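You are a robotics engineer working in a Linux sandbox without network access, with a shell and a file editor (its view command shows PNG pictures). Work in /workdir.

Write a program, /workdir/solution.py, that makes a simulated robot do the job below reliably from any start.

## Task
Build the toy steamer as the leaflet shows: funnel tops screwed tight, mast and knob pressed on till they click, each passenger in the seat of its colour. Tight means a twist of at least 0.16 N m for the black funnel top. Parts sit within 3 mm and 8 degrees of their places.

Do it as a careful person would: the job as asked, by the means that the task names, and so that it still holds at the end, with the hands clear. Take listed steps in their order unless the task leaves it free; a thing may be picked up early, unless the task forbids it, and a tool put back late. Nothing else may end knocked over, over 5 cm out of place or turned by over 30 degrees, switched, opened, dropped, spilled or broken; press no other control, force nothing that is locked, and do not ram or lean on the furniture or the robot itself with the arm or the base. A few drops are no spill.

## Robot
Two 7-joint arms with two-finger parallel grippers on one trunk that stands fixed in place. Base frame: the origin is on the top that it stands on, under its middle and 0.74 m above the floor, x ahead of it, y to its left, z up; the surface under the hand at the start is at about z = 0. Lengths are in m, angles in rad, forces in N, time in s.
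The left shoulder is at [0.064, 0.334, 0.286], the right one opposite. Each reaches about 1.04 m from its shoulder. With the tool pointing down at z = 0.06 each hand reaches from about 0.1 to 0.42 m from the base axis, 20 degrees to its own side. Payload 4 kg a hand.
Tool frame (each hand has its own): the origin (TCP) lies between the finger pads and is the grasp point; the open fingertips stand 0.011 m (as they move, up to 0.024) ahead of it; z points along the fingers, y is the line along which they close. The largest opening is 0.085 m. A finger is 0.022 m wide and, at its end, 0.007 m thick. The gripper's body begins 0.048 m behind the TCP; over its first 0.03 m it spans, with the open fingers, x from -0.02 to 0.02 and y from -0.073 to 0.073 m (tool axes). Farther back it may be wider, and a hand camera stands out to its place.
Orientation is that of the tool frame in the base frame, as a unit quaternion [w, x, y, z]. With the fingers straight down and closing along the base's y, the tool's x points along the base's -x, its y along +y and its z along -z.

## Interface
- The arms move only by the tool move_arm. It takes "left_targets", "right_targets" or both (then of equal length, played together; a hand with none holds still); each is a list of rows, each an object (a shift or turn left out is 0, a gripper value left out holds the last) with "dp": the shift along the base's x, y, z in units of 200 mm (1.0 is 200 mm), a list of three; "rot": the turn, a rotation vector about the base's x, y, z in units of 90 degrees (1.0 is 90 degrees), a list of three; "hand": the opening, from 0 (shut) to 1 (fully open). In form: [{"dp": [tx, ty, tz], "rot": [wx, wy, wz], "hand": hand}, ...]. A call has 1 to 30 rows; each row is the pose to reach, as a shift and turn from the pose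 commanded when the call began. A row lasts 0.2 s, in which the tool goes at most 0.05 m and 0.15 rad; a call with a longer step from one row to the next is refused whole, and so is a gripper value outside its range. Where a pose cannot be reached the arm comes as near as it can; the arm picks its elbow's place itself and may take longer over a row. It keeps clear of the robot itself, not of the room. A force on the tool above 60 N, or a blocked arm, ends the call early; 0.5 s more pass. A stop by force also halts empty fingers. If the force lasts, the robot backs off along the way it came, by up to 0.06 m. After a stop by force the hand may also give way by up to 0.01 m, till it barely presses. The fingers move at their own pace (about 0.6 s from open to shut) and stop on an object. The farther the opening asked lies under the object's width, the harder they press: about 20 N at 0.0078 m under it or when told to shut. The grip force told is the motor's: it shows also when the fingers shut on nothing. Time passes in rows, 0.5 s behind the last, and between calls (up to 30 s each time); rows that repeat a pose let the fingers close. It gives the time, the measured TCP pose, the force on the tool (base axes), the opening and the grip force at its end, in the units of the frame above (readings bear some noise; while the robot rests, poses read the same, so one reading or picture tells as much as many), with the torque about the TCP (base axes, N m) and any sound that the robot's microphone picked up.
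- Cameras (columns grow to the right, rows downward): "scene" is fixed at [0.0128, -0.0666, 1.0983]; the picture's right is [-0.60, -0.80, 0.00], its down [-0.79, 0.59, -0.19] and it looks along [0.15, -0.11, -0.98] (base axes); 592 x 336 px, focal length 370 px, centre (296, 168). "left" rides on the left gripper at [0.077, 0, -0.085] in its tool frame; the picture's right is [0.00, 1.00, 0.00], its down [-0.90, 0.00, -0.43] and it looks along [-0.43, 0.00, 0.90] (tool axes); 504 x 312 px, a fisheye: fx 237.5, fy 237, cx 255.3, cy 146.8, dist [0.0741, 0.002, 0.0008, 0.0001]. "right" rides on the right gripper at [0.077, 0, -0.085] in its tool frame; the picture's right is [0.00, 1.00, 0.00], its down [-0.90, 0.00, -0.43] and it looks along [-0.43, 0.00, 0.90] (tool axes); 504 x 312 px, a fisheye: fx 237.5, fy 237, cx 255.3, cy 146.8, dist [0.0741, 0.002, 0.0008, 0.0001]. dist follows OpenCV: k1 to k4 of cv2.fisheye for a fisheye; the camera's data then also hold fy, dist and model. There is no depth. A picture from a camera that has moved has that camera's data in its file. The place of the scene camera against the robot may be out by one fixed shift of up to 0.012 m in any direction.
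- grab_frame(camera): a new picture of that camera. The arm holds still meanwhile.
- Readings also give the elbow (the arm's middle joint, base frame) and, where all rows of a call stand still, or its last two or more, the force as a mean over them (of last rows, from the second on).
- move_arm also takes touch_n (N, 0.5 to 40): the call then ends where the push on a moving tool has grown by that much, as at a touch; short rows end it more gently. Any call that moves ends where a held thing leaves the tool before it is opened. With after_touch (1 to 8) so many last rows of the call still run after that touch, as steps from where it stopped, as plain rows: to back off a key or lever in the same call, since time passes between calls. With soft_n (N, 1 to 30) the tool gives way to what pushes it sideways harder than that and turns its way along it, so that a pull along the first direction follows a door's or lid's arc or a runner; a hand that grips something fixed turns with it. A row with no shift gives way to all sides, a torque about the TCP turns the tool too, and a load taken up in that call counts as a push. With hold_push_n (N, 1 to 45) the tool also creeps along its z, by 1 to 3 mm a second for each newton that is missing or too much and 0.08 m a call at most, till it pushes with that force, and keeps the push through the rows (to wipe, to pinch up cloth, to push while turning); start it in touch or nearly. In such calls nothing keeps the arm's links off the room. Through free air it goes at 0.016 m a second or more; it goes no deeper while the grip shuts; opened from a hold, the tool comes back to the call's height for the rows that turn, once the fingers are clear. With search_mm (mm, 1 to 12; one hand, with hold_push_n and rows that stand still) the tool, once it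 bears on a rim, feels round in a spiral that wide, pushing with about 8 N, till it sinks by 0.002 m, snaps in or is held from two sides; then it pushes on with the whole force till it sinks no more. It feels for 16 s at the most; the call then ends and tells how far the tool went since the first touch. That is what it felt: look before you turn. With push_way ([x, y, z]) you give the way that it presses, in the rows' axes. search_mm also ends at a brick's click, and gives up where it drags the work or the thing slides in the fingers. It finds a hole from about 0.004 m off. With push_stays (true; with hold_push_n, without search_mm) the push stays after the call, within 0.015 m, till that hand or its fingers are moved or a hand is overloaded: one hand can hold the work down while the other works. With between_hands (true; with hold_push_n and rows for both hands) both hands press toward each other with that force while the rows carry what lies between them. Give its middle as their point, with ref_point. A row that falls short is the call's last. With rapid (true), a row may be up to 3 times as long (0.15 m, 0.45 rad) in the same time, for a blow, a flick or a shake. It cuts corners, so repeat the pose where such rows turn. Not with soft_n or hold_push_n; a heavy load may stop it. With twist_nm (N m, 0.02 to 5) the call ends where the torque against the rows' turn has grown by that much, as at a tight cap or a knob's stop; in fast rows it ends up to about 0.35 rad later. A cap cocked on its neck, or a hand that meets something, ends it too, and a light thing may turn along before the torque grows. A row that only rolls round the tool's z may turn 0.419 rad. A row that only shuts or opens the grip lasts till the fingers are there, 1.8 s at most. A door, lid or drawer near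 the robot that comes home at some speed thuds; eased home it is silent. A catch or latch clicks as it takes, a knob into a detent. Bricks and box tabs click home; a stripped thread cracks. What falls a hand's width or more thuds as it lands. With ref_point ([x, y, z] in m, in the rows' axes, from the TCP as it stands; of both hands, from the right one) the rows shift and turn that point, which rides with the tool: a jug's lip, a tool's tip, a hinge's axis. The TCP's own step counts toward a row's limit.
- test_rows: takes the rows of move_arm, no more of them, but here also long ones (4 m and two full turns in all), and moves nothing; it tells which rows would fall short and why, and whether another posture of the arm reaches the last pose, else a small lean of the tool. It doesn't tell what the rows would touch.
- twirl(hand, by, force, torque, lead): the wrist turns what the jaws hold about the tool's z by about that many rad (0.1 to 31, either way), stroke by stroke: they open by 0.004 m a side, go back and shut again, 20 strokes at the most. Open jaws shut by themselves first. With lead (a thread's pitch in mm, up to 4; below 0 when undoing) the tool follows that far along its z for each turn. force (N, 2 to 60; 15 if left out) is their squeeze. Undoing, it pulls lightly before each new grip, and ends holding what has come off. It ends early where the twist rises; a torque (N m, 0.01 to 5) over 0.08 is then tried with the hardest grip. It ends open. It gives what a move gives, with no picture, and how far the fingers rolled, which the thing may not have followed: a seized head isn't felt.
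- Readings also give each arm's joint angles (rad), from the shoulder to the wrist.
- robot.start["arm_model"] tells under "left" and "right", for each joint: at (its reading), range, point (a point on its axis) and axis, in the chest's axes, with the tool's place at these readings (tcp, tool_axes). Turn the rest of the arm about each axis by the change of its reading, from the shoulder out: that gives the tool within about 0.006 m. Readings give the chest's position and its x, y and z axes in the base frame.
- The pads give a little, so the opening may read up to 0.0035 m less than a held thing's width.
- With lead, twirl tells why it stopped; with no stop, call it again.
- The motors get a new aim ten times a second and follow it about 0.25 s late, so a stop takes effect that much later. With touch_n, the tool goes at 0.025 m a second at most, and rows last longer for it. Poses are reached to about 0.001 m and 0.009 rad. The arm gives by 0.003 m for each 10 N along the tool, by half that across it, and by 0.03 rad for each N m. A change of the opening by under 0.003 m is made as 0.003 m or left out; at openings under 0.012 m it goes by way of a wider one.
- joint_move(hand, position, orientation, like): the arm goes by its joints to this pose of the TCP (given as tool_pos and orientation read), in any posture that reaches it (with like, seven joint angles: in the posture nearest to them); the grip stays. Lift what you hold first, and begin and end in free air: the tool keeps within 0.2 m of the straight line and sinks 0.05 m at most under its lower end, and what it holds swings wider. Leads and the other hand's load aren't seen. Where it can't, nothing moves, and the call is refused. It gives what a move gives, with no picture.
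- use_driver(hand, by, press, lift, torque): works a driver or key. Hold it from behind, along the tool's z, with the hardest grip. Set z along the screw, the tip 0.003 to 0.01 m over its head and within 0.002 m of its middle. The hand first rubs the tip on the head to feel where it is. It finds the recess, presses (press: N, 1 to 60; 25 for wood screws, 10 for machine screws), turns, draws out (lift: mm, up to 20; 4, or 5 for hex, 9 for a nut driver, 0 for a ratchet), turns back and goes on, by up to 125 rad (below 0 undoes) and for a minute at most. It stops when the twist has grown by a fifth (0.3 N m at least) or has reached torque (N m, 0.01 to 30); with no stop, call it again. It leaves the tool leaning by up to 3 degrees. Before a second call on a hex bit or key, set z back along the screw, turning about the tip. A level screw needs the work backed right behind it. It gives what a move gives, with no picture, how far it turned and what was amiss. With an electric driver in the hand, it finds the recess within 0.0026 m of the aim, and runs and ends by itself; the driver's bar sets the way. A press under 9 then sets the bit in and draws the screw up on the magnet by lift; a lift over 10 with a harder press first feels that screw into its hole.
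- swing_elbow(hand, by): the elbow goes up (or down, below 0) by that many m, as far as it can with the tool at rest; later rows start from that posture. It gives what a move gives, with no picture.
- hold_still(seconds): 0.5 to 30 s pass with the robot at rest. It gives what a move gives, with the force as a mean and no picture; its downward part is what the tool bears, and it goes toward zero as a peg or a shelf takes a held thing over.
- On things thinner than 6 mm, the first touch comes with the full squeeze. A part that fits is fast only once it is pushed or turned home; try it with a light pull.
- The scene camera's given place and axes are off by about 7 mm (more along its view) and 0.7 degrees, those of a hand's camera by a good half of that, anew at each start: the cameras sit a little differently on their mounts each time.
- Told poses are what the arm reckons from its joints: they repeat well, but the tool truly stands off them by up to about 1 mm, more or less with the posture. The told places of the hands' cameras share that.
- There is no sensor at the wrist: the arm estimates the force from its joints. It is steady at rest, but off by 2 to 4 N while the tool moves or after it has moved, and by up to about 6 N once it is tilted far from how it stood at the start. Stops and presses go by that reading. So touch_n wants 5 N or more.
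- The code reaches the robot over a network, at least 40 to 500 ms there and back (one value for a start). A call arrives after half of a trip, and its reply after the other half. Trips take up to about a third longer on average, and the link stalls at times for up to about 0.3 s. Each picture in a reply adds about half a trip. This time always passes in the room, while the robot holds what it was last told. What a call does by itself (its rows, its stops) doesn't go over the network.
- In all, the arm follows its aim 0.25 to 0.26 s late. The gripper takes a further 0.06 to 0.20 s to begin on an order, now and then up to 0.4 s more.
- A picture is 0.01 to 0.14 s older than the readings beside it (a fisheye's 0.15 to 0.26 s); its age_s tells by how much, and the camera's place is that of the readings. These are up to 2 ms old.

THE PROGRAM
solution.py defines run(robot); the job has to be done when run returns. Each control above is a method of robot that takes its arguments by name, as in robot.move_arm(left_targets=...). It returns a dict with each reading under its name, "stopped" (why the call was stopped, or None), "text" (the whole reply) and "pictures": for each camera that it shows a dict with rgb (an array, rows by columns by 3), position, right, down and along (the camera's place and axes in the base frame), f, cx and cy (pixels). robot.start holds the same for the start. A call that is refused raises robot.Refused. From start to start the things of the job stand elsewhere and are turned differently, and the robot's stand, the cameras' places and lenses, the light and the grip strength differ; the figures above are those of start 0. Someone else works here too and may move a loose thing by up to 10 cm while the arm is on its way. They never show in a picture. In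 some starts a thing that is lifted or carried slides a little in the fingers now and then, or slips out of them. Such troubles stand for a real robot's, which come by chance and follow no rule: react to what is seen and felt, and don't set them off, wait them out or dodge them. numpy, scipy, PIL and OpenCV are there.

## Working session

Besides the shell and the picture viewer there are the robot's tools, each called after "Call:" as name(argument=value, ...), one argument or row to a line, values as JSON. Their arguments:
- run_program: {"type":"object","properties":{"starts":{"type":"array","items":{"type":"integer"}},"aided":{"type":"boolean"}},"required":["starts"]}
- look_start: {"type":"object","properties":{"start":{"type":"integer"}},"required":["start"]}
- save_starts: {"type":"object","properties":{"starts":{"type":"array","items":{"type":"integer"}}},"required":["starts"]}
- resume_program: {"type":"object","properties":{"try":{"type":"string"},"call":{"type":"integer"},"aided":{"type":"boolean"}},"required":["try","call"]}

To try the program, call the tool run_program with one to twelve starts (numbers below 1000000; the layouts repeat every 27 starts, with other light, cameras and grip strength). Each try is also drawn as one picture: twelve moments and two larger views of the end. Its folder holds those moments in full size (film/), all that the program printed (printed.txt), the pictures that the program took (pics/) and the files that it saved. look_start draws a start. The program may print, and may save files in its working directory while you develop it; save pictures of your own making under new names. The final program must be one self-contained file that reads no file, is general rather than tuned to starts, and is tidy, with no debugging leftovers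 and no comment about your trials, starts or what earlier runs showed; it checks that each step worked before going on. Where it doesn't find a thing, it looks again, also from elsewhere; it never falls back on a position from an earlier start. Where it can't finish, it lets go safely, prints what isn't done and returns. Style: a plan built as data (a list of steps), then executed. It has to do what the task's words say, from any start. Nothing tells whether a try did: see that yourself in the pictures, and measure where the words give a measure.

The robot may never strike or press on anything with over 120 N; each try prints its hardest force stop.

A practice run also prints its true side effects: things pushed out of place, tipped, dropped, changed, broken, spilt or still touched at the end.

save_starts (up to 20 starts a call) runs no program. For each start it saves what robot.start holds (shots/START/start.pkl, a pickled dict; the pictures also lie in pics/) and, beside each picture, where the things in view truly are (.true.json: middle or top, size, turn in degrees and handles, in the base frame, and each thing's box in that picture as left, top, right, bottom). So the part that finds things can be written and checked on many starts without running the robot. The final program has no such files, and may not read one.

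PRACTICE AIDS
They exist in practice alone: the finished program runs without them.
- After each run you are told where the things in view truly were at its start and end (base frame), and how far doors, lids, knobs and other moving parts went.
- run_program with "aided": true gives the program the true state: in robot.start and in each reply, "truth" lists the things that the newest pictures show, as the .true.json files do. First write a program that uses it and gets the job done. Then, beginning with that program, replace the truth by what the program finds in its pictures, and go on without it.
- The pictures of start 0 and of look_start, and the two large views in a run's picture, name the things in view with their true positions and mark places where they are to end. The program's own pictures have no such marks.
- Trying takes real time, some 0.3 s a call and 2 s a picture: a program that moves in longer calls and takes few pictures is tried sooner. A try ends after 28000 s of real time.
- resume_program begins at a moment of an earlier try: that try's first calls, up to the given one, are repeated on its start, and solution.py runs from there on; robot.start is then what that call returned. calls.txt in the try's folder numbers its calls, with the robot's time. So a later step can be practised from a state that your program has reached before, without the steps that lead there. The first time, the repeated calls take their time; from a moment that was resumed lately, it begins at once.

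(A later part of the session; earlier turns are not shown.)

Call:
run_program(
  starts=[1,3,5,8,11,14,17,20],
  aided=true,
)

```text
start 1: the program ran to its end; ended at 134 s after 53 calls; force stops 0; side effects: none; picture: runs/012_start1/film.png
truly, at the start (base frame, m): toy steamer hull middle [0.313, -0.164, 0.069], turned -93.0 degrees; orange lifeboat middle [0.292, 0.207, 0.013], turned -90.0 degrees; orange lifeboat middle [0.292, 0.124, 0.013], turned -90.0 degrees; white saloon block middle [0.455, 0.195, 0.02], turned -90.0 degrees; blue upper deck middle [0.37, 0.195, 0.017], turned -90.0 degrees; tall wheelhouse middle [0.452, -0.423, 0.032], turned -90.0 degrees; low yellow cabin middle [0.292, 0.277, 0.019], turned -90.0 degrees; red funnel middle [0.128, 0.247, 0.017], turned -127.0 degrees; white funnel band middle [0.378, -0.423, 0.011], turned -90.0 degrees; red funnel middle [0.225, 0.195, 0.022], turned -90.0 degrees; white funnel band middle [0.304, -0.423, 0.011], turned -90.0 degrees; green lookout basket middle [0.378, -0.567, 0.013], turned -90.0 degrees; green peg passenger middle [0.304, -0.567, 0.03], turned -90.0 degrees; yellow peg passenger middle [0.23, -0.423, 0.03], turned -90.0 degrees; purple peg passenger middle [0.23, -0.495, 0.03], turned -90.0 degrees; blue peg passenger middle [0.23, -0.567, 0.03], turned -90.0 degrees
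truly, at the end (base frame, m): toy steamer hull middle [0.313, -0.164, 0.069], turned -93.0 degrees; orange lifeboat middle [0.292, 0.207, 0.013], turned -90.0 degrees; orange lifeboat middle [0.292, 0.124, 0.013], turned -90.0 degrees; white saloon block middle [0.455, 0.195, 0.02], turned -90.0 degrees; blue upper deck middle [0.37, 0.195, 0.017], turned -90.0 degrees; tall wheelhouse middle [0.452, -0.423, 0.032], turned -90.0 degrees; low yellow cabin middle [0.292, 0.277, 0.019], turned -90.0 degrees; red funnel middle [0.128, 0.247, 0.017], turned -127.0 degrees; white funnel band middle [0.378, -0.423, 0.011], turned -90.0 degrees; red funnel middle [0.225, 0.195, 0.022], turned -90.0 degrees; white funnel band middle [0.304, -0.423, 0.011], turned -90.0 degrees; green lookout basket middle [0.378, -0.567, 0.013], turned -90.0 degrees; green peg passenger middle [0.304, -0.567, 0.03], turned -90.0 degrees; yellow peg passenger middle [0.23, -0.423, 0.03], turned -90.0 degrees; purple peg passenger middle [0.23, -0.495, 0.03], turned -90.0 degrees; blue peg passenger middle [0.23, -0.567, 0.03], turned -90.0 degrees
5] dq [ 0.01 -0.    0.01  0.   -0.    0.    0.  ] fk [-0.07 -1.37  0.61]
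right 17.4 [ 0.25 -0.56  0.23] err [ 0.02 -0.4   0.37] [-0.44  0.76 -4.14] [ 0.12 -0.1   0.17] dq [ 0.02 -0.    0.02 -0.   -0.01  0.01  0.01] fk [-1.02 -0.72  0.54]
left 31.2 [ 0.35 -0.15  0.32] err [0.26 0.3  0.13] [ 2.24 -1.06 -1.72] [0.26 0.4  0.13] dq [ 0.01  0.    0.02 -0.   -0.    0.    0.01] fk [1.53 0.57 1.09]
left 34.0 [ 0.31 -0.15  0.23] err [-0.01  0.    0.1 ] [ 4. -4.  4.] [-0.11 -0.1   0.1 ] dq [-0.    0.   -0.   -0.    0.01  0.   -0.01] fk [1.95 0.47 0.62]
left 40.8 [ 0.3  -0.13  0.23] err [-0.05 -0.14  0.25] [ 1.79 -2.69  1.66] [ 0.05 -0.04  0.25] dq [-0.02  0.   -0.03 -0.    0.02  0.   -0.02] fk [ 1.4   0.94 -0.42]
left 52.3 [ 0.3  -0.17  0.23] err [ 0.67 -0.01 -0.39] [ 1.03  3.19 -3.98] [0.47 0.09 0.01] dq [ 0.01  0.    0.04 -0.   -0.03  0.    0.02] fk [1.1  0.76 0.77]
left 59.9 [ 0.39 -0.15  0.21] err [-0.36 -0.82 -0.13] [ 1.95 -0.73 -0.43] [-0.26 -0.72  0.17] dq [-0.01  0.01 -0.04 -0.01  0.03  0.   -0.02] fk [ 1.32  0.79 -0.52]
left 69.3 [ 0.26 -0.15  0.23] err [ 0.41  0.02 -0.13] [-4.34  4.26  3.64] [ 0.41 -0.08 -0.33] dq [-0.05  0.   -0.07 -0.    0.03  0.   -0.03] fk [ 1.63 -0.32 -0.31]
left 78.2 [0.32 0.2  0.26] err [ 0.03 -0.12  0.11] [ 2.34 -1.72 -3.81] [ 0.03 -0.22 -0.09] dq [-0.01  0.   -0.01 -0.    0.   -0.    0.01] fk [0.65 0.48 0.34]
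left 81.8 [0.34 0.2  0.18] err [-0.15  0.13 -0.44] [3.01 5.56 1.34] [ 0.15 -0.27 -0.04] dq [ 0.03  0.    0.04 -0.01 -0.01  0.    0.02] fk [0.44 1.24 0.53]
left 85.2 [0.19 0.14 0.23] err [-0.41 -0.04  0.24] [-2.32 -3.93 -0.06] [-0.11  0.16  0.04] dq [-0. -0.  0.  0.  0. -0.  0.] fk [0.87 0.8  0.11]
right 96.3 [ 0.31 -0.15  0.23] err [-0.2   0.28  0.17] [-2. -4.  0.] [ 0.1  -0.02  0.17] dq [-0.08  0.   -0.08 -0.    0.01  0.   -0.01] fk [ 1.15 -0.69 -0.09]
right 103.6 [ 0.3  -0.13  0.23] err [-0.12  0.07 -0.08] [-2.56  1.41 -0.12] [-0.12  0.07  0.02] dq [ 0.01  0.    0.02 -0.01 -0.01  0.01  0.01] fk [ 0.85 -1.24  0.07]
right 116.4 [ 0.3  -0.17  0.23] err [ 0.01  0.05 -0.2 ] [-0.38  7.66 -6.43] [ 0.01  0.15 -0.1 ] dq [-0.1   0.01 -0.09 -0.01 -0.    0.01 -0.  ] fk [ 1.31 -0.83  0.42]
right 123.0 [ 0.39 -0.15  0.21] err [-0.09 -0.24 -0.11] [ 5.21 -0.73  4.99] [-0.19 -0.24 -0.01] dq [ 0.   -0.    0.01  0.   -0.01  0.    0.02] fk [ 0.26 -1.71  0.61]
right 132.1 [ 0.26 -0.15  0.23] err [ 0.06  0.06 -0.04] [-4.16  4.26  1.64] [ 0.16 -0.04 -0.14] dq [-0.14  0.01 -0.12 -0.01 -0.01  0.    0.03] fk [ 2.11 -0.07  0.63]



real 138 s cpu 0 s

start 3: the program ran to its end; ended at 148 s after 53 calls; force stops 0; side effects: none; picture: runs/012_start3/film.png
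truly, at the start (base frame, m): toy steamer hull middle [0.3, -0.2, 0.069], turned -90.0 degrees; orange lifeboat middle [0.292, 0.157, 0.013], turned -90.0 degrees; orange lifeboat middle [0.292, 0.074, 0.013], turned -90.0 degrees; white saloon block middle [0.455, 0.145, 0.02], turned -90.0 degrees; blue upper deck middle [0.37, 0.145, 0.017], turned -90.0 degrees; tall wheelhouse middle [0.452, -0.473, 0.032], turned -90.0 degrees; low yellow cabin middle [0.292, 0.227, 0.019], turned -90.0 degrees; red funnel middle [0.099, 0.221, 0.017], turned -153.0 degrees; white funnel band middle [0.378, -0.473, 0.011], turned -90.0 degrees; red funnel middle [0.225, 0.145, 0.022], turned -90.0 degrees; white funnel band middle [0.304, -0.473, 0.011], turned -90.0 degrees; green lookout basket middle [0.378, -0.617, 0.013], turned -90.0 degrees; green peg passenger middle [0.304, -0.617, 0.03], turned -90.0 degrees; yellow peg passenger middle [0.23, -0.473, 0.03], turned -90.0 degrees; purple peg passenger middle [0.23, -0.545, 0.03], turned -90.0 degrees; blue peg passenger middle [0.23, -0.617, 0.03], turned -90.0 degrees
truly, at the end (base frame, m): toy steamer hull middle [0.3, -0.2, 0.069], turned -90.0 degrees; orange lifeboat middle [0.292, 0.157, 0.013], turned -90.0 degrees; orange lifeboat middle [0.292, 0.074, 0.013], turned -90.0 degrees; white saloon block middle [0.455, 0.145, 0.02], turned -90.0 degrees; blue upper deck middle [0.37, 0.145, 0.017], turned -90.0 degrees; tall wheelhouse middle [0.452, -0.473, 0.032], turned -90.0 degrees; low yellow cabin middle [0.292, 0.227, 0.019], turned -90.0 degrees; red funnel middle [0.099, 0.221, 0.017], turned -153.0 degrees; white funnel band middle [0.378, -0.473, 0.011], turned -90.0 degrees; red funnel middle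 [0.225, 0.145, 0.022], turned -90.0 degrees; white funnel band middle [0.304, -0.473, 0.011], turned -90.0 degrees; green lookout basket middle [0.378, -0.617, 0.013], turned -90.0 degrees; green peg passenger middle [0.304, -0.617, 0.03], turned -90.0 degrees; yellow peg passenger middle [0.23, -0.473, 0.03], turned -90.0 degrees; purple peg passenger middle [0.23, -0.545, 0.03], turned -90.0 degrees; blue peg passenger middle [0.23, -0.617, 0.03], turned -90.0 degrees
] dq [ 0.02 -0.    0.03 -0.   -0.01  0.    0.01] fk [-0.4  -0.59  0.48]
right 18.7 [ 0.25 -0.56  0.23] err [ 0.39 -0.29  0.35] [ 3.53 -2.35 -1.1 ] [0.49 0.01 0.05] dq [ 0.01 -0.    0.02 -0.   -0.01  0.    0.01] fk [-1.32 -0.3   0.47]
left 33.8 [ 0.35 -0.15  0.32] err [ 0.06  0.4  -0.27] [3.97 0.93 0.52] [-0.04  0.3  -0.07] dq [-0.  0.  0. -0.  0.  0.  0.] fk [ 1.86  1.02 -0.22]
left 37.4 [ 0.31 -0.15  0.23] err [ 0.4   0.23 -0.4 ] [ 2.  2. -2.] [ 0.3  -0.07 -0.1 ] dq [-0.    0.    0.   -0.    0.    0.    0.01] fk [1.56 1.   0.13]
left 45.1 [ 0.3  -0.13  0.23] err [ 0.11 -0.12  0.05] [ 3.2   1.29 -1.53] [ 0.11 -0.12 -0.05] dq [-0.04  0.01 -0.05 -0.01  0.03  0.   -0.02] fk [ 0.79 -0.07 -0.3 ]
left 57.4 [ 0.3  -0.17  0.23] err [-0.26 -0.36 -0.2 ] [-0.38  1.78 -4.1 ] [-0.26 -0.36 -0.1 ] dq [ 0.02  0.    0.04 -0.   -0.03  0.    0.02] fk [0.98 0.22 0.6 ]
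left 65.7 [ 0.39 -0.15  0.21] err [-0.58  0.19  0.07] [ 6.73 -0.73  2.61] [-0.58  0.19  0.17] dq [-0.01  0.01 -0.03 -0.01  0.03  0.   -0.02] fk [ 1.73  0.57 -0.79]
left 76.0 [ 0.26 -0.15  0.23] err [-0.19  0.44 -0.49] [-0.    2.27  0.  ] [-0.09  0.34 -0.59] dq [-0.04  0.   -0.06 -0.    0.03  0.   -0.03] fk [ 1.76 -0.35  0.31]
left 85.8 [0.32 0.2  0.26] err [-0.01  0.05 -0.09] [0.   2.27 0.  ] [-0.01 -0.05 -0.09] dq [-0.03  0.   -0.02 -0.   -0.   -0.    0.01] fk [1.19 0.7  0.27]
left 90.1 [0.34 0.2  0.18] err [-0.05  0.1   0.05] [-3.94  0.69  5.28] [-0.15 -0.2  -0.35] dq [ 0.01 -0.    0.03  0.   -0.01 -0.01  0.01] fk [0.65 1.09 0.61]
left 94.3 [0.19 0.14 0.23] err [-0.62 -0.37  0.18] [-4.03 -0.84 -3.99] [-0.22 -0.17  0.08] dq [-0.01 -0.   -0.    0.   -0.   -0.    0.01] fk [0.66 0.75 0.03]
right 106.4 [ 0.31 -0.15  0.23] err [-0.5   0.17  0.17] [-2. -2.  2.] [-0.2  -0.03  0.27] dq [-0.02  0.   -0.03 -0.    0.01  0.   -0.  ] fk [ 0.74 -1.05  0.01]
right 114.6 [ 0.3  -0.13  0.23] err [-0.27 -0.52 -0.24] [ 0.26  4.23 -0.37] [-0.27 -0.52 -0.24] dq [ 0.01  0.    0.02 -0.01 -0.01  0.01  0.01] fk [ 1.03 -1.46  0.26]
right 128.2 [ 0.3  -0.17  0.23] err [0.19 0.05 0.56] [1.15 0.   0.  ] [-0.11  0.25  0.16] dq [-0.03  0.   -0.02 -0.   -0.    0.01  0.01] fk [ 0.62 -1.64  0.05]
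right 135.7 [ 0.39 -0.15  0.21] err [ 0.53 -0.33 -0.39] [ 3.91 -0.73 -0.87] [ 0.53 -0.33 -0.19] dq [ 0.   -0.    0.01 -0.   -0.01  0.    0.01] fk [ 0.02 -1.54  0.22]
right 145.6 [ 0.26 -0.15  0.23] err [-0.06  0.4   0.44] [ 0.35  0.28 -3.99] [-0.06  0.4   0.34] dq [-0.03  0.   -0.02 -0.   -0.    0.    0.01] fk [ 1.06 -0.88  0.28]



real 148 s cpu 0 s

start 5: the program ran to its end; ended at 133 s after 53 calls; force stops 0; side effects: none; picture: runs/012_start5/film.png
truly, at the start (base frame, m): toy steamer hull middle [0.3, -0.1, 0.069], turned -90.0 degrees; orange lifeboat middle [0.292, 0.257, 0.013], turned -90.0 degrees; orange lifeboat middle [0.292, 0.174, 0.013], turned -90.0 degrees; white saloon block middle [0.455, 0.245, 0.02], turned -90.0 degrees; blue upper deck middle [0.37, 0.245, 0.017], turned -90.0 degrees; tall wheelhouse middle [0.452, -0.373, 0.032], turned -90.0 degrees; low yellow cabin middle [0.292, 0.327, 0.019], turned -90.0 degrees; red funnel middle [0.153, 0.358, 0.017], turned 180.0 degrees; white funnel band middle [0.378, -0.373, 0.011], turned -90.0 degrees; red funnel middle [0.225, 0.245, 0.022], turned -90.0 degrees; white funnel band middle [0.304, -0.373, 0.011], turned -90.0 degrees; green lookout basket middle [0.378, -0.517, 0.013], turned -90.0 degrees; green peg passenger middle [0.304, -0.517, 0.03], turned -90.0 degrees; yellow peg passenger middle [0.23, -0.373, 0.03], turned -90.0 degrees; purple peg passenger middle [0.23, -0.445, 0.03], turned -90.0 degrees; blue peg passenger middle [0.23, -0.517, 0.03], turned -90.0 degrees
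truly, at the end (base frame, m): toy steamer hull middle [0.3, -0.1, 0.069], turned -90.0 degrees; orange lifeboat middle [0.292, 0.257, 0.013], turned -90.0 degrees; orange lifeboat middle [0.292, 0.174, 0.013], turned -90.0 degrees; white saloon block middle [0.455, 0.245, 0.02], turned -90.0 degrees; blue upper deck middle [0.37, 0.245, 0.017], turned -90.0 degrees; tall wheelhouse middle [0.452, -0.373, 0.032], turned -90.0 degrees; low yellow cabin middle [0.292, 0.327, 0.019], turned -90.0 degrees; red funnel middle [0.153, 0.358, 0.017], turned 180.0 degrees; white funnel band middle [0.378, -0.373, 0.011], turned -90.0 degrees; red funnel middle [0.225, 0.245, 0.022], turned -90.0 degrees; white funnel band middle [0.304, -0.373, 0.011], turned -90.0 degrees; green lookout basket middle [0.378, -0.517, 0.013], turned -90.0 degrees; green peg passenger middle [0.304, -0.517, 0.03], turned -90.0 degrees; yellow peg passenger middle [0.23, -0.373, 0.03], turned -90.0 degrees; purple peg passenger middle [0.23, -0.445, 0.03], turned -90.0 degrees; blue peg passenger middle [0.23, -0.517, 0.03], turned -90.0 degrees
1  0.09 -0.07] dq [ 0.01 -0.    0.02 -0.   -0.    0.    0.01] fk [-1.24 -1.56 -0.02]
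right 17.5 [ 0.25 -0.56  0.23] err [ 0.18 -0.47  0.2 ] [ 2.71 -0.45  3.64] [ 0.18 -0.07 -0.1 ] dq [ 0.02  0.    0.04 -0.   -0.01  0.    0.02] fk [-1.1  -0.87  0.11]
left 31.5 [ 0.35 -0.15  0.32] err [ 0.26 -0.3  -0.07] [-0.26 -3.04  1.98] [ 0.26 -0.3  -0.17] dq [ 0.01  0.    0.02  0.   -0.01 -0.    0.01] fk [ 0.44  0.79 -0.08]
left 34.2 [ 0.31 -0.15  0.23] err [0.08 0.53 0.16] [ 0. -2. -4.] [-0.02  0.43 -0.04] dq [-0.   -0.   -0.    0.    0.   -0.01  0.  ] fk [ 1.07  0.36 -0.37]
left 41.0 [ 0.3  -0.13  0.23] err [ 0.07 -0.16  0.71] [-1.15 -0.   -0.  ] [-0.03 -0.06  0.31] dq [-0.02  0.   -0.03 -0.    0.02  0.   -0.02] fk [1.87 0.55 0.26]
left 52.5 [ 0.3  -0.17  0.23] err [0.12 0.26 0.15] [-3.2   1.78 -4.1 ] [0.12 0.16 0.35] dq [ 0.01 -0.    0.03  0.   -0.02 -0.    0.01] fk [1.24 0.61 0.77]
left 60.0 [ 0.39 -0.15  0.21] err [-0.18  0.16  0.12] [0.87 1.22 3.91] [-0.28  0.16  0.22] dq [-0.01 -0.   -0.03 -0.    0.02 -0.   -0.01] fk [1.87 0.65 0.21]
left 69.5 [ 0.26 -0.15  0.23] err [ 0.29  0.08 -0.06] [-4.33  0.28  3.64] [ 0.09  0.08 -0.36] dq [-0.03  0.   -0.04  0.    0.02 -0.   -0.02] fk [ 1.07 -0.31 -0.13]
left 78.4 [0.32 0.2  0.26] err [0.03 0.38 0.14] [ 2.52  0.28 -5.8 ] [ 0.13  0.28 -0.06] dq [-0.01 -0.   -0.01  0.   -0.    0.    0.01] fk [ 0.39  1.33 -0.09]
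left 81.9 [0.34 0.2  0.18] err [-0.07 -0.04 -0.33] [ 1.27 -4.29 -0.63] [ 0.13  0.16 -0.13] dq [ 0.03 -0.    0.04  0.01 -0.   -0.01  0.01] fk [0.26 1.31 0.27]
left 85.3 [0.19 0.14 0.23] err [0.24 0.07 0.45] [-2.85 -3.37 -4.44] [ 0.14  0.27 -0.35] dq [-0. -0. -0.  0.  0. -0.  0.] fk [0.87 0.57 0.3 ]
right 96.4 [ 0.31 -0.15  0.23] err [-0.16 -0.03 -0.1 ] [ 2.  4. -0.] [-0.16 -0.03 -0.1 ] dq [-0.06  0.   -0.06 -0.    0.    0.    0.  ] fk [ 2.13 -0.8   0.35]
right 103.7 [ 0.3  -0.13  0.23] err [-0.19 -0.18 -0.17] [ 1.79 -2.94 -1.16] [-0.19 -0.18 -0.17] dq [ 0.03 -0.    0.04  0.   -0.01 -0.    0.01] fk [ 0.83 -1.22  0.14]
right 116.4 [ 0.3  -0.17  0.23] err [-0.33  0.3  -0.22] [1.15 0.   0.  ] [-0.43  0.3  -0.32] dq [-0.08  0.   -0.07 -0.   -0.    0.    0.01] fk [ 1.37 -1.22 -0.05]
right 123.1 [ 0.39 -0.15  0.21] err [ 0.22 -0.53  0.16] [-0.43  3.17 -1.95] [ 0.12 -0.43  0.26] dq [-0.01 -0.   -0.    0.    0.    0.    0.  ] fk [ 0.51 -1.62 -0.11]
right 132.2 [ 0.26 -0.15  0.23] err [0.27 0.21 0.25] [ 2.17  2.27 -1.82] [0.27 0.11 0.25] dq [-0.04 -0.   -0.03 -0.   -0.01  0.    0.02] fk [ 0.91 -1.04 -0.08]



real 136 s cpu 0 s

start 8: the program ran to its end; ended at 149 s after 53 calls; force stops 0; side effects: none; picture: runs/012_start8/film.png
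truly, at the start (base frame, m): toy steamer hull middle [0.306, -0.165, 0.069], turned -88.0 degrees; orange lifeboat middle [0.292, 0.207, 0.013], turned -90.0 degrees; orange lifeboat middle [0.292, 0.124, 0.013], turned -90.0 degrees; white saloon block middle [0.455, 0.195, 0.02], turned -90.0 degrees; blue upper deck middle [0.37, 0.195, 0.017], turned -90.0 degrees; tall wheelhouse middle [0.452, -0.423, 0.032], turned -90.0 degrees; low yellow cabin middle [0.292, 0.277, 0.019], turned -90.0 degrees; red funnel middle [0.199, 0.265, 0.022], turned -7.0 degrees; white funnel band middle [0.378, -0.423, 0.011], turned -90.0 degrees; red funnel middle [0.072, 0.225, 0.017], turned -118.0 degrees; white funnel band middle [0.304, -0.423, 0.011], turned -90.0 degrees; green lookout basket middle [0.378, -0.567, 0.013], turned -90.0 degrees; green peg passenger middle [0.304, -0.567, 0.03], turned -90.0 degrees; yellow peg passenger middle [0.23, -0.423, 0.03], turned -90.0 degrees; purple peg passenger middle [0.23, -0.495, 0.03], turned -90.0 degrees; blue peg passenger middle [0.23, -0.567, 0.03], turned -90.0 degrees
truly, at the end (base frame, m): toy steamer hull middle [0.306, -0.165, 0.069], turned -88.0 degrees; orange lifeboat middle [0.292, 0.207, 0.013], turned -90.0 degrees; orange lifeboat middle [0.292, 0.124, 0.013], turned -90.0 degrees; white saloon block middle [0.455, 0.195, 0.02], turned -90.0 degrees; blue upper deck middle [0.37, 0.195, 0.017], turned -90.0 degrees; tall wheelhouse middle [0.452, -0.423, 0.032], turned -90.0 degrees; low yellow cabin middle [0.292, 0.277, 0.019], turned -90.0 degrees; red funnel middle [0.199, 0.265, 0.022], turned -7.0 degrees; white funnel band middle [0.378, -0.423, 0.011], turned -90.0 degrees; red funnel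 middle [0.072, 0.225, 0.017], turned -118.0 degrees; white funnel band middle [0.304, -0.423, 0.011], turned -90.0 degrees; green lookout basket middle [0.378, -0.567, 0.013], turned -90.0 degrees; green peg passenger middle [0.304, -0.567, 0.03], turned -90.0 degrees; yellow peg passenger middle [0.23, -0.423, 0.03], turned -90.0 degrees; purple peg passenger middle [0.23, -0.495, 0.03], turned -90.0 degrees; blue peg passenger middle [0.23, -0.567, 0.03], turned -90.0 degrees
] [ 0.11  0.06 -0.36] dq [ 0.01 -0.    0.01  0.   -0.    0.    0.01] fk [-1.36 -1.01  0.04]
right 19.1 [ 0.25 -0.56  0.23] err [-0.48 -0.62 -0.  ] [ 1.29 -1.75 -2.67] [-0.18 -0.32 -0.2 ] dq [ 0.03 -0.    0.05 -0.   -0.01  0.    0.02] fk [-1.71 -0.21  0.78]
left 34.0 [ 0.35 -0.15  0.32] err [ 0.06  0.4  -0.47] [ 6.73  1.19 -5.16] [ 0.16  0.4  -0.37] dq [-0.    0.    0.   -0.01 -0.    0.01  0.01] fk [1.26 0.15 0.56]
left 37.8 [ 0.31 -0.15  0.23] err [-0.02 -0.12  0.21] [ 4. -2.  0.] [0.18 0.08 0.41] dq [-0.01  0.   -0.01 -0.    0.01  0.   -0.01] fk [ 1.62  1.01 -0.28]
left 45.5 [ 0.3  -0.13  0.23] err [ 0.44 -0.49  0.65] [4.61 0.12 1.41] [ 0.34 -0.59  0.45] dq [-0.04  0.   -0.05 -0.01  0.03  0.01 -0.03] fk [1.87 0.74 0.4 ]
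left 58.0 [ 0.3  -0.17  0.23] err [ 0.22 -0.01 -0.13] [-0.38  1.53 -1.29] [ 0.12 -0.01 -0.03] dq [ 0.01 -0.    0.03  0.   -0.02 -0.    0.02] fk [1.39 0.65 0.21]
left 66.4 [ 0.39 -0.15  0.21] err [ 0.03 -0.2  -0.25] [4.34 1.22 1.09] [-0.07 -0.2   0.05] dq [-0.01  0.   -0.03 -0.01  0.02  0.   -0.01] fk [ 1.11  0.49 -0.14]
left 76.9 [ 0.26 -0.15  0.23] err [ 0.14  0.12 -0.26] [-0.    4.26  0.  ] [ 0.14 -0.08 -0.06] dq [-0.04  0.   -0.05 -0.    0.02  0.   -0.02] fk [ 2.28 -0.25  0.28]
left 86.8 [0.32 0.2  0.26] err [0.54 0.19 0.22] [1.82 0.28 2.17] [ 0.54 -0.01  0.22] dq [-0. -0. -0.  0.  0.  0.  0.] fk [0.65 1.4  0.28]
left 91.2 [0.34 0.2  0.18] err [-0.44 -0.19 -0.34] [-2.32 -1.62  1.34] [-0.44 -0.19 -0.04] dq [ 0.04 -0.    0.04  0.   -0.01 -0.    0.01] fk [0.09 1.91 0.14]
left 95.5 [0.19 0.14 0.23] err [-0.6  -0.48 -0.26] [ 2.71 -3.67  3.1 ] [-0.2  -0.38 -0.36] dq [-0.02  0.   -0.03  0.    0.   -0.   -0.01] fk [ 0.86  0.89 -0.01]
right 107.7 [ 0.31 -0.15  0.23] err [-0.77 -0.09 -0.27] [-6. -2. -2.] [-0.27  0.01 -0.07] dq [-0.06  0.   -0.06 -0.    0.01  0.   -0.01] fk [ 1.34 -0.49  0.26]
right 116.0 [ 0.3  -0.13  0.23] err [-0.11 -0.18 -0.  ] [ 3.2  -1.04  4.35] [-0.11 -0.18 -0.  ] dq [ 0.03 -0.01  0.04  0.   -0.01 -0.    0.02] fk [ 0.6  -1.14  0.36]
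right 129.6 [ 0.3  -0.17  0.23] err [ 0.42  0.19 -0.13] [-3.2   4.6  -3.86] [ 0.42  0.29 -0.13] dq [-0.08  0.   -0.07 -0.01  0.    0.01 -0.  ] fk [ 1.07 -1.22  0.2 ]
right 137.2 [ 0.39 -0.15  0.21] err [-0.17 -0.22 -0.01] [-1.95 -0.73  0.43] [-0.27 -0.32  0.09] dq [-0. -0.  0.  0.  0.  0.  0.] fk [ 0.36 -1.19 -0.09]
right 147.2 [ 0.26 -0.15  0.23] err [0.25 0.06 0.22] [ 2.34  4.26 -3.81] [0.35 0.06 0.12] dq [-0.05 -0.   -0.03 -0.   -0.01  0.    0.02] fk [ 1.13 -0.79  0.43]



real 148 s cpu 0 s

start 11: the program ran to its end; ended at 130 s after 53 calls; force stops 0; side effects: none; picture: runs/012_start11/film.png
truly, at the start (base frame, m): toy steamer hull middle [0.307, -0.155, 0.069], turned -88.0 degrees; orange lifeboat middle [0.292, 0.207, 0.013], turned -90.0 degrees; orange lifeboat middle [0.292, 0.124, 0.013], turned -90.0 degrees; white saloon block middle [0.455, 0.195, 0.02], turned -90.0 degrees; blue upper deck middle [0.37, 0.195, 0.017], turned -90.0 degrees; tall wheelhouse middle [0.452, -0.423, 0.032], turned -90.0 degrees; low yellow cabin middle [0.292, 0.277, 0.019], turned -90.0 degrees; red funnel middle [0.204, 0.283, 0.022], turned -13.0 degrees; white funnel band middle [0.378, -0.423, 0.011], turned -90.0 degrees; red funnel middle [0.135, 0.202, 0.017], turned -19.0 degrees; white funnel band middle [0.304, -0.423, 0.011], turned -90.0 degrees; green lookout basket middle [0.378, -0.567, 0.013], turned -90.0 degrees; green peg passenger middle [0.304, -0.567, 0.03], turned -90.0 degrees; yellow peg passenger middle [0.23, -0.423, 0.03], turned -90.0 degrees; purple peg passenger middle [0.23, -0.495, 0.03], turned -90.0 degrees; blue peg passenger middle [0.23, -0.567, 0.03], turned -90.0 degrees
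truly, at the end (base frame, m): toy steamer hull middle [0.307, -0.155, 0.069], turned -88.0 degrees; orange lifeboat middle [0.292, 0.207, 0.013], turned -90.0 degrees; orange lifeboat middle [0.292, 0.124, 0.013], turned -90.0 degrees; white saloon block middle [0.455, 0.195, 0.02], turned -90.0 degrees; blue upper deck middle [0.37, 0.195, 0.017], turned -90.0 degrees; tall wheelhouse middle [0.452, -0.423, 0.032], turned -90.0 degrees; low yellow cabin middle [0.292, 0.277, 0.019], turned -90.0 degrees; red funnel middle [0.204, 0.283, 0.022], turned -13.0 degrees; white funnel band middle [0.378, -0.423, 0.011], turned -90.0 degrees; red funnel middle [0.135, 0.202, 0.017], turned -19.0 degrees; white funnel band middle [0.304, -0.423, 0.011], turned -90.0 degrees; green lookout basket middle [0.378, -0.567, 0.013], turned -90.0 degrees; green peg passenger middle [0.304, -0.567, 0.03], turned -90.0 degrees; yellow peg passenger middle [0.23, -0.423, 0.03], turned -90.0 degrees; purple peg passenger middle [0.23, -0.495, 0.03], turned -90.0 degrees; blue peg passenger middle [0.23, -0.567, 0.03], turned -90.0 degrees
0.01 -0.01  0.   -0.   -0.    0.01] fk [-0.13 -1.6   0.47]
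right 16.5 [ 0.25 -0.56  0.23] err [-0.03 -0.61  0.3 ] [-4.42 -0.22 -1.66] [-0.13 -0.41  0.1 ] dq [ 0.03 -0.    0.04  0.   -0.01 -0.    0.01] fk [-0.87 -0.54  0.31]
left 30.3 [ 0.35 -0.15  0.32] err [-0.04  0.4   0.13] [1.72 0.93 2.25] [-0.04  0.3   0.13] dq [ 0.01 -0.    0.02 -0.   -0.01  0.    0.01] fk [0.08 0.28 0.55]
left 32.8 [ 0.31 -0.15  0.23] err [ 0.06 -0.47 -0.08] [ 0. -2.  4.] [ 0.26 -0.47  0.02] dq [-0.   -0.   -0.01  0.    0.   -0.   -0.  ] fk [0.43 0.2  0.19]
left 39.5 [ 0.3  -0.13  0.23] err [-0.1   0.4  -0.02] [ 1.79 -2.69  1.66] [-0.2   0.3  -0.12] dq [-0.04  0.   -0.06 -0.    0.04 -0.   -0.03] fk [ 1.99  0.62 -0.74]
left 50.8 [ 0.3  -0.17  0.23] err [ 0.   -0.45 -0.36] [-0.38  1.53 -1.29] [ 0.   -0.45 -0.16] dq [ 0.01 -0.    0.02  0.   -0.01 -0.    0.01] fk [1.24 1.08 0.64]
left 58.1 [ 0.39 -0.15  0.21] err [-0.45 -0.42  0.03] [ 0.43 -0.73  1.95] [-0.45 -0.42  0.03] dq [-0.01 -0.   -0.01  0.01  0.01 -0.01 -0.  ] fk [ 1.58  1.91 -0.72]
left 67.5 [ 0.26 -0.15  0.23] err [0.42 0.03 0.35] [-4.16  2.27  1.64] [ 0.52 -0.07  0.35] dq [-0.04 -0.   -0.05 -0.    0.02  0.   -0.02] fk [ 1.36 -0.31 -0.16]
left 76.2 [0.32 0.2  0.26] err [-0.33  0.21  0.09] [-2.17  0.28  1.82] [-0.33  0.11 -0.01] dq [-0.03 -0.   -0.02  0.   -0.01 -0.    0.01] fk [0.74 0.44 0.03]
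left 79.5 [0.34 0.2  0.18] err [-0.02  0.19  0.07] [-2.66 -3.59 -2.59] [-0.02  0.19  0.17] dq [ 0.01 -0.    0.02  0.   -0.   -0.    0.02] fk [0.75 0.96 0.28]
left 82.8 [0.19 0.14 0.23] err [-0.25 -0.66  0.21] [ 2.52 -1.13 -3.  ] [ 0.05 -0.46  0.11] dq [ 0.01  0.    0.01 -0.    0.    0.    0.01] fk [ 0.48  1.48 -0.05]
right 93.6 [ 0.31 -0.15  0.23] err [-0.43  0.89  0.18] [-4. -2. -2.] [-0.23  0.59  0.18] dq [-0.03  0.   -0.03 -0.    0.01  0.   -0.01] fk [ 1.   -1.27 -0.19]
right 100.7 [ 0.3  -0.13  0.23] err [ 0.29  0.15 -0.21] [4.61 0.12 1.41] [ 0.29  0.05 -0.11] dq [-0.   -0.    0.01  0.   -0.   -0.    0.01] fk [ 1.06 -0.89 -0.09]
right 113.3 [ 0.3  -0.17  0.23] err [ 0.02  0.06 -0.52] [-1.79  2.94 -1.16] [-0.08  0.06 -0.42] dq [-0.03  0.   -0.02 -0.    0.    0.   -0.  ] fk [ 0.77 -1.45 -0.3 ]
right 119.7 [ 0.39 -0.15  0.21] err [-0.25  0.2   0.48] [ 1.52 -5.07 -2.39] [-0.35  0.3   0.48] dq [-0.   -0.01  0.    0.01  0.   -0.01  0.  ] fk [ 0.83 -1.33 -0.11]
right 128.7 [ 0.26 -0.15  0.23] err [0.49 0.09 0.35] [ 4.16  2.27 -1.64] [0.49 0.09 0.25] dq [-0.02 -0.   -0.01 -0.   -0.01 -0.    0.02] fk [ 0.68 -0.73  0.21]



real 133 s cpu 0 s

start 14: the program ran to its end; ended at 139 s after 53 calls; force stops 0; side effects: none; picture: runs/012_start14/film.png
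truly, at the start (base frame, m): toy steamer hull middle [0.3, -0.15, 0.069], turned -90.0 degrees; orange lifeboat middle [0.292, 0.207, 0.013], turned -90.0 degrees; orange lifeboat middle [0.292, 0.124, 0.013], turned -90.0 degrees; white saloon block middle [0.455, 0.195, 0.02], turned -90.0 degrees; blue upper deck middle [0.37, 0.195, 0.017], turned -90.0 degrees; tall wheelhouse middle [0.452, -0.423, 0.032], turned -90.0 degrees; low yellow cabin middle [0.292, 0.277, 0.019], turned -90.0 degrees; red funnel middle [0.2, 0.29, 0.022], turned -34.0 degrees; white funnel band middle [0.378, -0.423, 0.011], turned -90.0 degrees; red funnel middle [0.225, 0.195, 0.022], turned -90.0 degrees; white funnel band middle [0.304, -0.423, 0.011], turned -90.0 degrees; green lookout basket middle [0.378, -0.567, 0.013], turned -90.0 degrees; green peg passenger middle [0.304, -0.567, 0.03], turned -90.0 degrees; yellow peg passenger middle [0.23, -0.423, 0.03], turned -90.0 degrees; purple peg passenger middle [0.23, -0.495, 0.03], turned -90.0 degrees; blue peg passenger middle [0.23, -0.567, 0.03], turned -90.0 degrees
truly, at the end (base frame, m): toy steamer hull middle [0.3, -0.15, 0.069], turned -90.0 degrees; orange lifeboat middle [0.292, 0.207, 0.013], turned -90.0 degrees; orange lifeboat middle [0.292, 0.124, 0.013], turned -90.0 degrees; white saloon block middle [0.455, 0.195, 0.02], turned -90.0 degrees; blue upper deck middle [0.37, 0.195, 0.017], turned -90.0 degrees; tall wheelhouse middle [0.452, -0.423, 0.032], turned -90.0 degrees; low yellow cabin middle [0.292, 0.277, 0.019], turned -90.0 degrees; red funnel middle [0.2, 0.29, 0.022], turned -34.0 degrees; white funnel band middle [0.378, -0.423, 0.011], turned -90.0 degrees; red funnel middle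 [0.225, 0.195, 0.022], turned -90.0 degrees; white funnel band middle [0.304, -0.423, 0.011], turned -90.0 degrees; green lookout basket middle [0.378, -0.567, 0.013], turned -90.0 degrees; green peg passenger middle [0.304, -0.567, 0.03], turned -90.0 degrees; yellow peg passenger middle [0.23, -0.423, 0.03], turned -90.0 degrees; purple peg passenger middle [0.23, -0.495, 0.03], turned -90.0 degrees; blue peg passenger middle [0.23, -0.567, 0.03], turned -90.0 degrees
  0.    0.   -0.   -0.    0.01  0.01] fk [-1.33 -1.1  -0.03]
right 17.7 [ 0.25 -0.56  0.23] err [-0.03 -0.39 -0.11] [-1.13 -3.14 -2.42] [ 0.17 -0.09 -0.31] dq [ 0.01 -0.    0.02 -0.   -0.01 -0.    0.01] fk [-0.96 -0.91  0.32]
left 31.4 [ 0.35 -0.15  0.32] err [ 0.16 -0.1  -0.17] [ 4.49 -1.06 -3.44] [ 0.26 -0.1  -0.17] dq [ 0.01  0.    0.02 -0.01 -0.01  0.    0.01] fk [0.98 0.81 0.33]
left 34.5 [ 0.31 -0.15  0.23] err [-0.2  -0.07 -0.35] [ 0. -4. -2.] [ 0.1  -0.07  0.15] dq [-0.01 -0.   -0.01  0.    0.01 -0.01 -0.01] fk [ 1.15  0.61 -0.09]
left 41.7 [ 0.3  -0.13  0.23] err [ 0.33  0.1  -0.04] [0.38 1.78 4.1 ] [ 0.33  0.1  -0.24] dq [-0.03  0.01 -0.04 -0.01  0.02  0.   -0.02] fk [ 1.1  -0.29 -0.36]
left 53.6 [ 0.3  -0.17  0.23] err [-0.03  0.12 -0.01] [ 2.43 -1.29 -1.53] [-0.13  0.12  0.09] dq [ 0.01  0.    0.03 -0.01 -0.02  0.    0.01] fk [ 0.96  0.97 -0.01]
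left 61.4 [ 0.39 -0.15  0.21] err [-0.25  0.07  0.23] [2.39 1.22 1.52] [-0.25  0.07  0.33] dq [-0.01  0.01 -0.04 -0.01  0.03  0.   -0.02] fk [ 0.79  1.08 -0.87]
left 71.3 [ 0.26 -0.15  0.23] err [-0.    0.22 -0.13] [-1.82  4.26 -2.17] [ 0.1   0.22 -0.33] dq [-0.04  0.   -0.05 -0.    0.02  0.   -0.01] fk [ 1.46  0.4  -0.16]
left 80.6 [0.32 0.2  0.26] err [ 0.06 -0.07  0.33] [ 6.15  0.28 -1.47] [ 0.06 -0.17  0.23] dq [-0.02  0.   -0.02 -0.    0.    0.    0.  ] fk [ 0.41  1.58 -0.41]
left 84.5 [0.34 0.2  0.18] err [-0.49  0.59  0.18] [-2.32 -1.62  1.34] [-0.39  0.39  0.18] dq [ 0.02 -0.    0.02  0.   -0.01 -0.    0.01] fk [0.35 0.95 0.21]
left 88.2 [0.19 0.14 0.23] err [-0.26  0.11 -0.15] [-1.85 -1.64 -2.47] [ 0.04  0.21 -0.35] dq [-0. -0.  0.  0.  0. -0.  0.] fk [0.87 1.13 0.19]
right 99.9 [ 0.31 -0.15  0.23] err [-0.56  0.09  0.26] [0. 0. 2.] [-0.16 -0.21  0.36] dq [-0.09  0.   -0.09 -0.    0.01  0.   -0.  ] fk [ 0.93 -0.19  0.1 ]
right 107.5 [ 0.3  -0.13  0.23] err [ 0.11  0.25 -0.25] [ 3.32  1.41 -0.12] [ 0.01  0.15 -0.25] dq [ 0.01 -0.    0.02  0.   -0.   -0.    0.01] fk [ 1.01 -0.84  0.29]
right 120.6 [ 0.3  -0.17  0.23] err [-0.16  0.17  0.42] [-1.79  0.37 -4.23] [-0.16  0.17  0.42] dq [-0.01 -0.   -0.01 -0.    0.    0.   -0.  ] fk [ 0.72 -1.23  0.31]
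right 127.6 [ 0.39 -0.15  0.21] err [-0.5   0.18 -0.56] [ 1.95 -0.73 -0.43] [-0.5   0.18 -0.26] dq [-0.01 -0.   -0.01  0.    0.   -0.    0.  ] fk [ 0.72 -1.65 -0.34]
right 137.1 [ 0.26 -0.15  0.23] err [ 0.12 -0.39  0.38] [ 2.34  0.28 -3.81] [ 0.02 -0.29  0.18] dq [-0.02 -0.   -0.01 -0.   -0.    0.    0.01] fk [ 0.69 -0.82  0.02]



real 139 s cpu 0 s

start 17: the program ran to its end; ended at 152 s after 53 calls; force stops 0; side effects: none; picture: runs/012_start17/film.png
truly, at the start (base frame, m): toy steamer hull middle [0.308, -0.154, 0.069], turned -90.0 degrees; orange lifeboat middle [0.292, 0.207, 0.013], turned -90.0 degrees; orange lifeboat middle [0.292, 0.124, 0.013], turned -90.0 degrees; white saloon block middle [0.455, 0.195, 0.02], turned -90.0 degrees; blue upper deck middle [0.37, 0.195, 0.017], turned -90.0 degrees; tall wheelhouse middle [0.452, -0.423, 0.032], turned -90.0 degrees; low yellow cabin middle [0.292, 0.277, 0.019], turned -90.0 degrees; red funnel middle [0.126, 0.269, 0.017], turned 18.0 degrees; white funnel band middle [0.378, -0.423, 0.011], turned -90.0 degrees; red funnel middle [0.225, 0.195, 0.022], turned -90.0 degrees; white funnel band middle [0.304, -0.423, 0.011], turned -90.0 degrees; green lookout basket middle [0.378, -0.567, 0.013], turned -90.0 degrees; green peg passenger middle [0.304, -0.567, 0.03], turned -90.0 degrees; yellow peg passenger middle [0.23, -0.423, 0.03], turned -90.0 degrees; purple peg passenger middle [0.23, -0.495, 0.03], turned -90.0 degrees; blue peg passenger middle [0.23, -0.567, 0.03], turned -90.0 degrees
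truly, at the end (base frame, m): toy steamer hull middle [0.308, -0.154, 0.069], turned -90.0 degrees; orange lifeboat middle [0.292, 0.207, 0.013], turned -90.0 degrees; orange lifeboat middle [0.292, 0.124, 0.013], turned -90.0 degrees; white saloon block middle [0.455, 0.195, 0.02], turned -90.0 degrees; blue upper deck middle [0.37, 0.195, 0.017], turned -90.0 degrees; tall wheelhouse middle [0.452, -0.423, 0.032], turned -90.0 degrees; low yellow cabin middle [0.292, 0.277, 0.019], turned -90.0 degrees; red funnel middle [0.126, 0.269, 0.017], turned 18.0 degrees; white funnel band middle [0.378, -0.423, 0.011], turned -90.0 degrees; red funnel middle [0.225, 0.195, 0.022], turned -90.0 degrees; white funnel band middle [0.304, -0.423, 0.011], turned -90.0 degrees; green lookout basket middle [0.378, -0.567, 0.013], turned -90.0 degrees; green peg passenger middle [0.304, -0.567, 0.03], turned -90.0 degrees; yellow peg passenger middle [0.23, -0.423, 0.03], turned -90.0 degrees; purple peg passenger middle [0.23, -0.495, 0.03], turned -90.0 degrees; blue peg passenger middle [0.23, -0.567, 0.03], turned -90.0 degrees
[-0.   -0.    0.   -0.   -0.    0.    0.01] fk [-0.34 -1.33  0.73]
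right 19.4 [ 0.25 -0.56  0.23] err [-0.49  0.2  -0.13] [-1.13 -3.14 -2.42] [-0.09  0.4  -0.13] dq [ 0.02 -0.    0.02 -0.   -0.01 -0.    0.01] fk [-0.37 -0.85  0.3 ]
left 34.7 [ 0.35 -0.15  0.32] err [ 0.36 -0.1  -0.17] [ 4.49  3.17 -3.44] [ 0.36 -0.   -0.07] dq [ 0.    0.    0.02 -0.01 -0.01  0.01  0.02] fk [1.32 1.03 0.63]
left 38.5 [ 0.31 -0.15  0.23] err [-0.12 -0.32 -0.13] [ 2. -2.  4.] [ 0.08 -0.42  0.27] dq [-0.    0.   -0.01 -0.    0.01  0.   -0.01] fk [1.03 0.67 0.32]
left 46.4 [ 0.3  -0.13  0.23] err [-0.12 -0.25 -0.1 ] [ 1.79 -2.69  1.66] [-0.12 -0.25 -0.1 ] dq [-0.03  0.   -0.04 -0.01  0.03  0.   -0.02] fk [ 2.56  0.32 -0.27]
left 59.0 [ 0.3  -0.17  0.23] err [-0.03  0.38 -0.36] [-0.38 -1.29 -1.53] [-0.03  0.38 -0.26] dq [ 0.01 -0.    0.04 -0.   -0.02 -0.    0.02] fk [1.95 0.58 1.26]
left 67.5 [ 0.39 -0.15  0.21] err [0.17 0.04 0.66] [2.39 1.22 1.52] [0.17 0.04 0.36] dq [-0.01  0.01 -0.01 -0.01  0.01  0.   -0.  ] fk [ 1.88  0.82 -0.72]
left 78.0 [ 0.26 -0.15  0.23] err [-0.07  0.92 -0.15] [ 0.35  6.26 -3.99] [ 0.03  0.82 -0.25] dq [-0.05  0.   -0.07 -0.    0.03  0.   -0.02] fk [ 1.64 -0.99 -0.54]
left 88.0 [0.32 0.2  0.26] err [-0.09 -0.44  0.06] [1.82 4.26 2.17] [-0.09 -0.44 -0.04] dq [-0.03  0.01 -0.02 -0.   -0.    0.    0.01] fk [0.92 1.3  0.22]
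left 92.6 [0.34 0.2  0.18] err [ 0.01 -0.25 -0.29] [-1.27  4.29 -0.63] [-0.09 -0.35  0.01] dq [ 0.02  0.    0.02 -0.   -0.01  0.    0.01] fk [0.41 1.   0.11]
left 97.0 [0.19 0.14 0.23] err [-0.66 -0.14 -0.16] [ 0.33 -2.43 -0.95] [-0.26  0.06 -0.26] dq [-0.02  0.   -0.02 -0.    0.01 -0.   -0.  ] fk [1.53 0.78 0.17]
right 109.4 [ 0.31 -0.15  0.23] err [0.02 0.11 0.22] [ 0.  4. -2.] [-0.08  0.11  0.22] dq [-0.09  0.   -0.09 -0.01  0.01  0.01 -0.  ] fk [ 2.03 -0.07  0.22]
right 117.8 [ 0.3  -0.13  0.23] err [-0.19 -0.44 -0.08] [ 3.2  -1.29  1.53] [-0.19 -0.44  0.02] dq [ 0.01 -0.    0.02  0.   -0.01 -0.    0.02] fk [ 1.32 -1.51  0.32]
right 131.6 [ 0.3  -0.17  0.23] err [-0.03  0.2  -0.02] [ 1.03 -5.51 -1.9 ] [ 0.07  0.3  -0.02] dq [-0.03 -0.   -0.03  0.    0.   -0.    0.  ] fk [ 0.85 -1.42  0.22]
right 139.3 [ 0.39 -0.15  0.21] err [0.17 0.31 0.25] [-3.91 -0.73  0.87] [0.17 0.21 0.25] dq [ 0.    0.    0.01 -0.01  0.    0.01  0.  ] fk [ 1.19 -1.61  0.45]
right 149.4 [ 0.26 -0.15  0.23] err [ 0.31 -0.21  0.01] [-2.34  0.28  3.81] [ 0.21 -0.11  0.11] dq [-0.04  0.   -0.03 -0.   -0.    0.    0.02] fk [ 0.97 -0.95 -0.13]



real 151 s cpu 0 s

start 20: the program ran to its end; ended at 139 s after 53 calls; force stops 0; side effects: none; picture: runs/012_start20/film.png
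truly, at the start (base frame, m): toy steamer hull middle [0.3, -0.15, 0.069], turned -90.0 degrees; orange lifeboat middle [0.292, 0.207, 0.013], turned -90.0 degrees; orange lifeboat middle [0.292, 0.124, 0.013], turned -90.0 degrees; white saloon block middle [0.455, 0.195, 0.02], turned -90.0 degrees; blue upper deck middle [0.37, 0.195, 0.017], turned -90.0 degrees; tall wheelhouse middle [0.452, -0.423, 0.032], turned -90.0 degrees; low yellow cabin middle [0.292, 0.277, 0.019], turned -90.0 degrees; red funnel middle [0.071, 0.22, 0.017], turned -157.0 degrees; white funnel band middle [0.378, -0.423, 0.011], turned -90.0 degrees; red funnel middle [0.225, 0.195, 0.022], turned -90.0 degrees; white funnel band middle [0.304, -0.423, 0.011], turned -90.0 degrees; green lookout basket middle [0.378, -0.567, 0.013], turned -90.0 degrees; green peg passenger middle [0.304, -0.567, 0.03], turned -90.0 degrees; yellow peg passenger middle [0.23, -0.423, 0.03], turned -90.0 degrees; purple peg passenger middle [0.23, -0.495, 0.03], turned -90.0 degrees; blue peg passenger middle [0.23, -0.567, 0.03], turned -90.0 degrees
truly, at the end (base frame, m): toy steamer hull middle [0.3, -0.15, 0.069], turned -90.0 degrees; orange lifeboat middle [0.292, 0.207, 0.013], turned -90.0 degrees; orange lifeboat middle [0.292, 0.124, 0.013], turned -90.0 degrees; white saloon block middle [0.455, 0.195, 0.02], turned -90.0 degrees; blue upper deck middle [0.37, 0.195, 0.017], turned -90.0 degrees; tall wheelhouse middle [0.452, -0.423, 0.032], turned -90.0 degrees; low yellow cabin middle [0.292, 0.277, 0.019], turned -90.0 degrees; red funnel middle [0.071, 0.22, 0.017], turned -157.0 degrees; white funnel band middle [0.378, -0.423, 0.011], turned -90.0 degrees; red funnel middle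 [0.225, 0.195, 0.022], turned -90.0 degrees; white funnel band middle [0.304, -0.423, 0.011], turned -90.0 degrees; green lookout basket middle [0.378, -0.567, 0.013], turned -90.0 degrees; green peg passenger middle [0.304, -0.567, 0.03], turned -90.0 degrees; yellow peg passenger middle [0.23, -0.423, 0.03], turned -90.0 degrees; purple peg passenger middle [0.23, -0.495, 0.03], turned -90.0 degrees; blue peg passenger middle [0.23, -0.567, 0.03], turned -90.0 degrees
 -0.   -0.01  0.   -0.   -0.    0.  ] fk [-0.07 -1.25  0.59]
right 17.9 [ 0.25 -0.56  0.23] err [-0.31 -0.13 -0.13] [ 1.36 -4.16  1.56] [-0.11  0.07 -0.03] dq [ 0.01 -0.    0.02 -0.   -0.01  0.    0.01] fk [-1.44 -0.93  0.38]
left 32.0 [ 0.35 -0.15  0.32] err [-0.24 -0.2  -0.27] [5.95 1.19 0.78] [-0.14 -0.1  -0.07] dq [ 0.01  0.    0.01 -0.01 -0.01  0.01  0.01] fk [0.62 0.19 0.78]
left 35.1 [ 0.31 -0.15  0.23] err [-0.08  0.02 -0.01] [ 0.  2. -0.] [-0.08  0.22 -0.21] dq [-0.01  0.   -0.01 -0.    0.01 -0.   -0.  ] fk [1.44 0.3  0.42]
left 42.2 [ 0.3  -0.13  0.23] err [ 0.03 -0.32  0.34] [-2.43  4.6   3.86] [ 0.03 -0.32  0.24] dq [-0.03  0.   -0.04 -0.    0.01  0.   -0.01] fk [ 0.97  0.04 -0.82]
left 54.1 [ 0.3  -0.17  0.23] err [ 0.34 -0.08 -0.42] [-0.38 -1.04 -4.35] [ 0.34 -0.08 -0.42] dq [ 0.01  0.    0.02 -0.   -0.01  0.    0.01] fk [0.91 0.99 0.27]
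left 62.0 [ 0.39 -0.15  0.21] err [ 0.02 -0.21  0.23] [2.39 1.22 1.52] [-0.08 -0.31  0.13] dq [-0.    0.01 -0.01 -0.01  0.01  0.01 -0.01] fk [0.48 1.12 0.05]
left 71.8 [ 0.26 -0.15  0.23] err [ 0.21  0.02 -0.49] [-1.82  2.27 -2.17] [-0.09  0.22 -0.49] dq [-0.04  0.   -0.05  0.    0.03 -0.   -0.01] fk [ 1.16 -0.   -0.17]
left 81.0 [0.32 0.2  0.26] err [ 0.15 -0.08  0.29] [-0.17 -1.72  1.99] [ 0.05 -0.08  0.09] dq [-0.02  0.   -0.01 -0.   -0.   -0.    0.  ] fk [0.8  0.43 0.27]
left 85.0 [0.34 0.2  0.18] err [ 0.17  0.46 -0.05] [0.69 3.94 1.34] [-0.03  0.36  0.15] dq [ 0.02  0.    0.03 -0.   -0.01  0.    0.01] fk [0.61 0.3  0.19]
left 88.7 [0.19 0.14 0.23] err [-0.59 -0.1   0.28] [ 3.06 -1.7   1.37] [-0.29  0.    0.08] dq [-0.01  0.   -0.01 -0.    0.    0.   -0.  ] fk [ 0.85  1.54 -0.04]
right 100.2 [ 0.31 -0.15  0.23] err [-0.47 -0.16 -0.1 ] [-2. -2. -4.] [-0.17 -0.46  0.  ] dq [-0.05  0.   -0.05 -0.    0.01  0.   -0.01] fk [ 1.72 -0.44  0.47]
right 107.8 [ 0.3  -0.13  0.23] err [-0.11 -0.05 -0.21] [1.79 2.94 1.16] [-0.11 -0.05 -0.21] dq [ 0.04 -0.    0.05 -0.   -0.01  0.    0.02] fk [ 1.19 -1.68  0.56]
right 120.9 [ 0.3  -0.17  0.23] err [ 0.04 -0.17 -0.23] [-6.14 -1.41 -0.12] [ 0.04 -0.27 -0.23] dq [-0.07  0.   -0.07 -0.    0.01  0.   -0.01] fk [ 0.73 -0.92 -0.14]
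right 128.0 [ 0.39 -0.15  0.21] err [ 0.09 -0.04 -0.14] [0.87 1.22 3.91] [ 0.09 -0.14  0.06] dq [ 0.   -0.    0.01 -0.   -0.    0.    0.01] fk [ 0.18 -1.33  0.13]
right 137.4 [ 0.26 -0.15  0.23] err [-0.24  0.42  0.3 ] [ 0.17  2.27 -1.99] [-0.14  0.42  0.3 ] dq [-0.04  0.   -0.04 -0.01 -0.01  0.    0.01] fk [ 0.88 -0.17 -0.24]



real 143 s cpu 0 s
```

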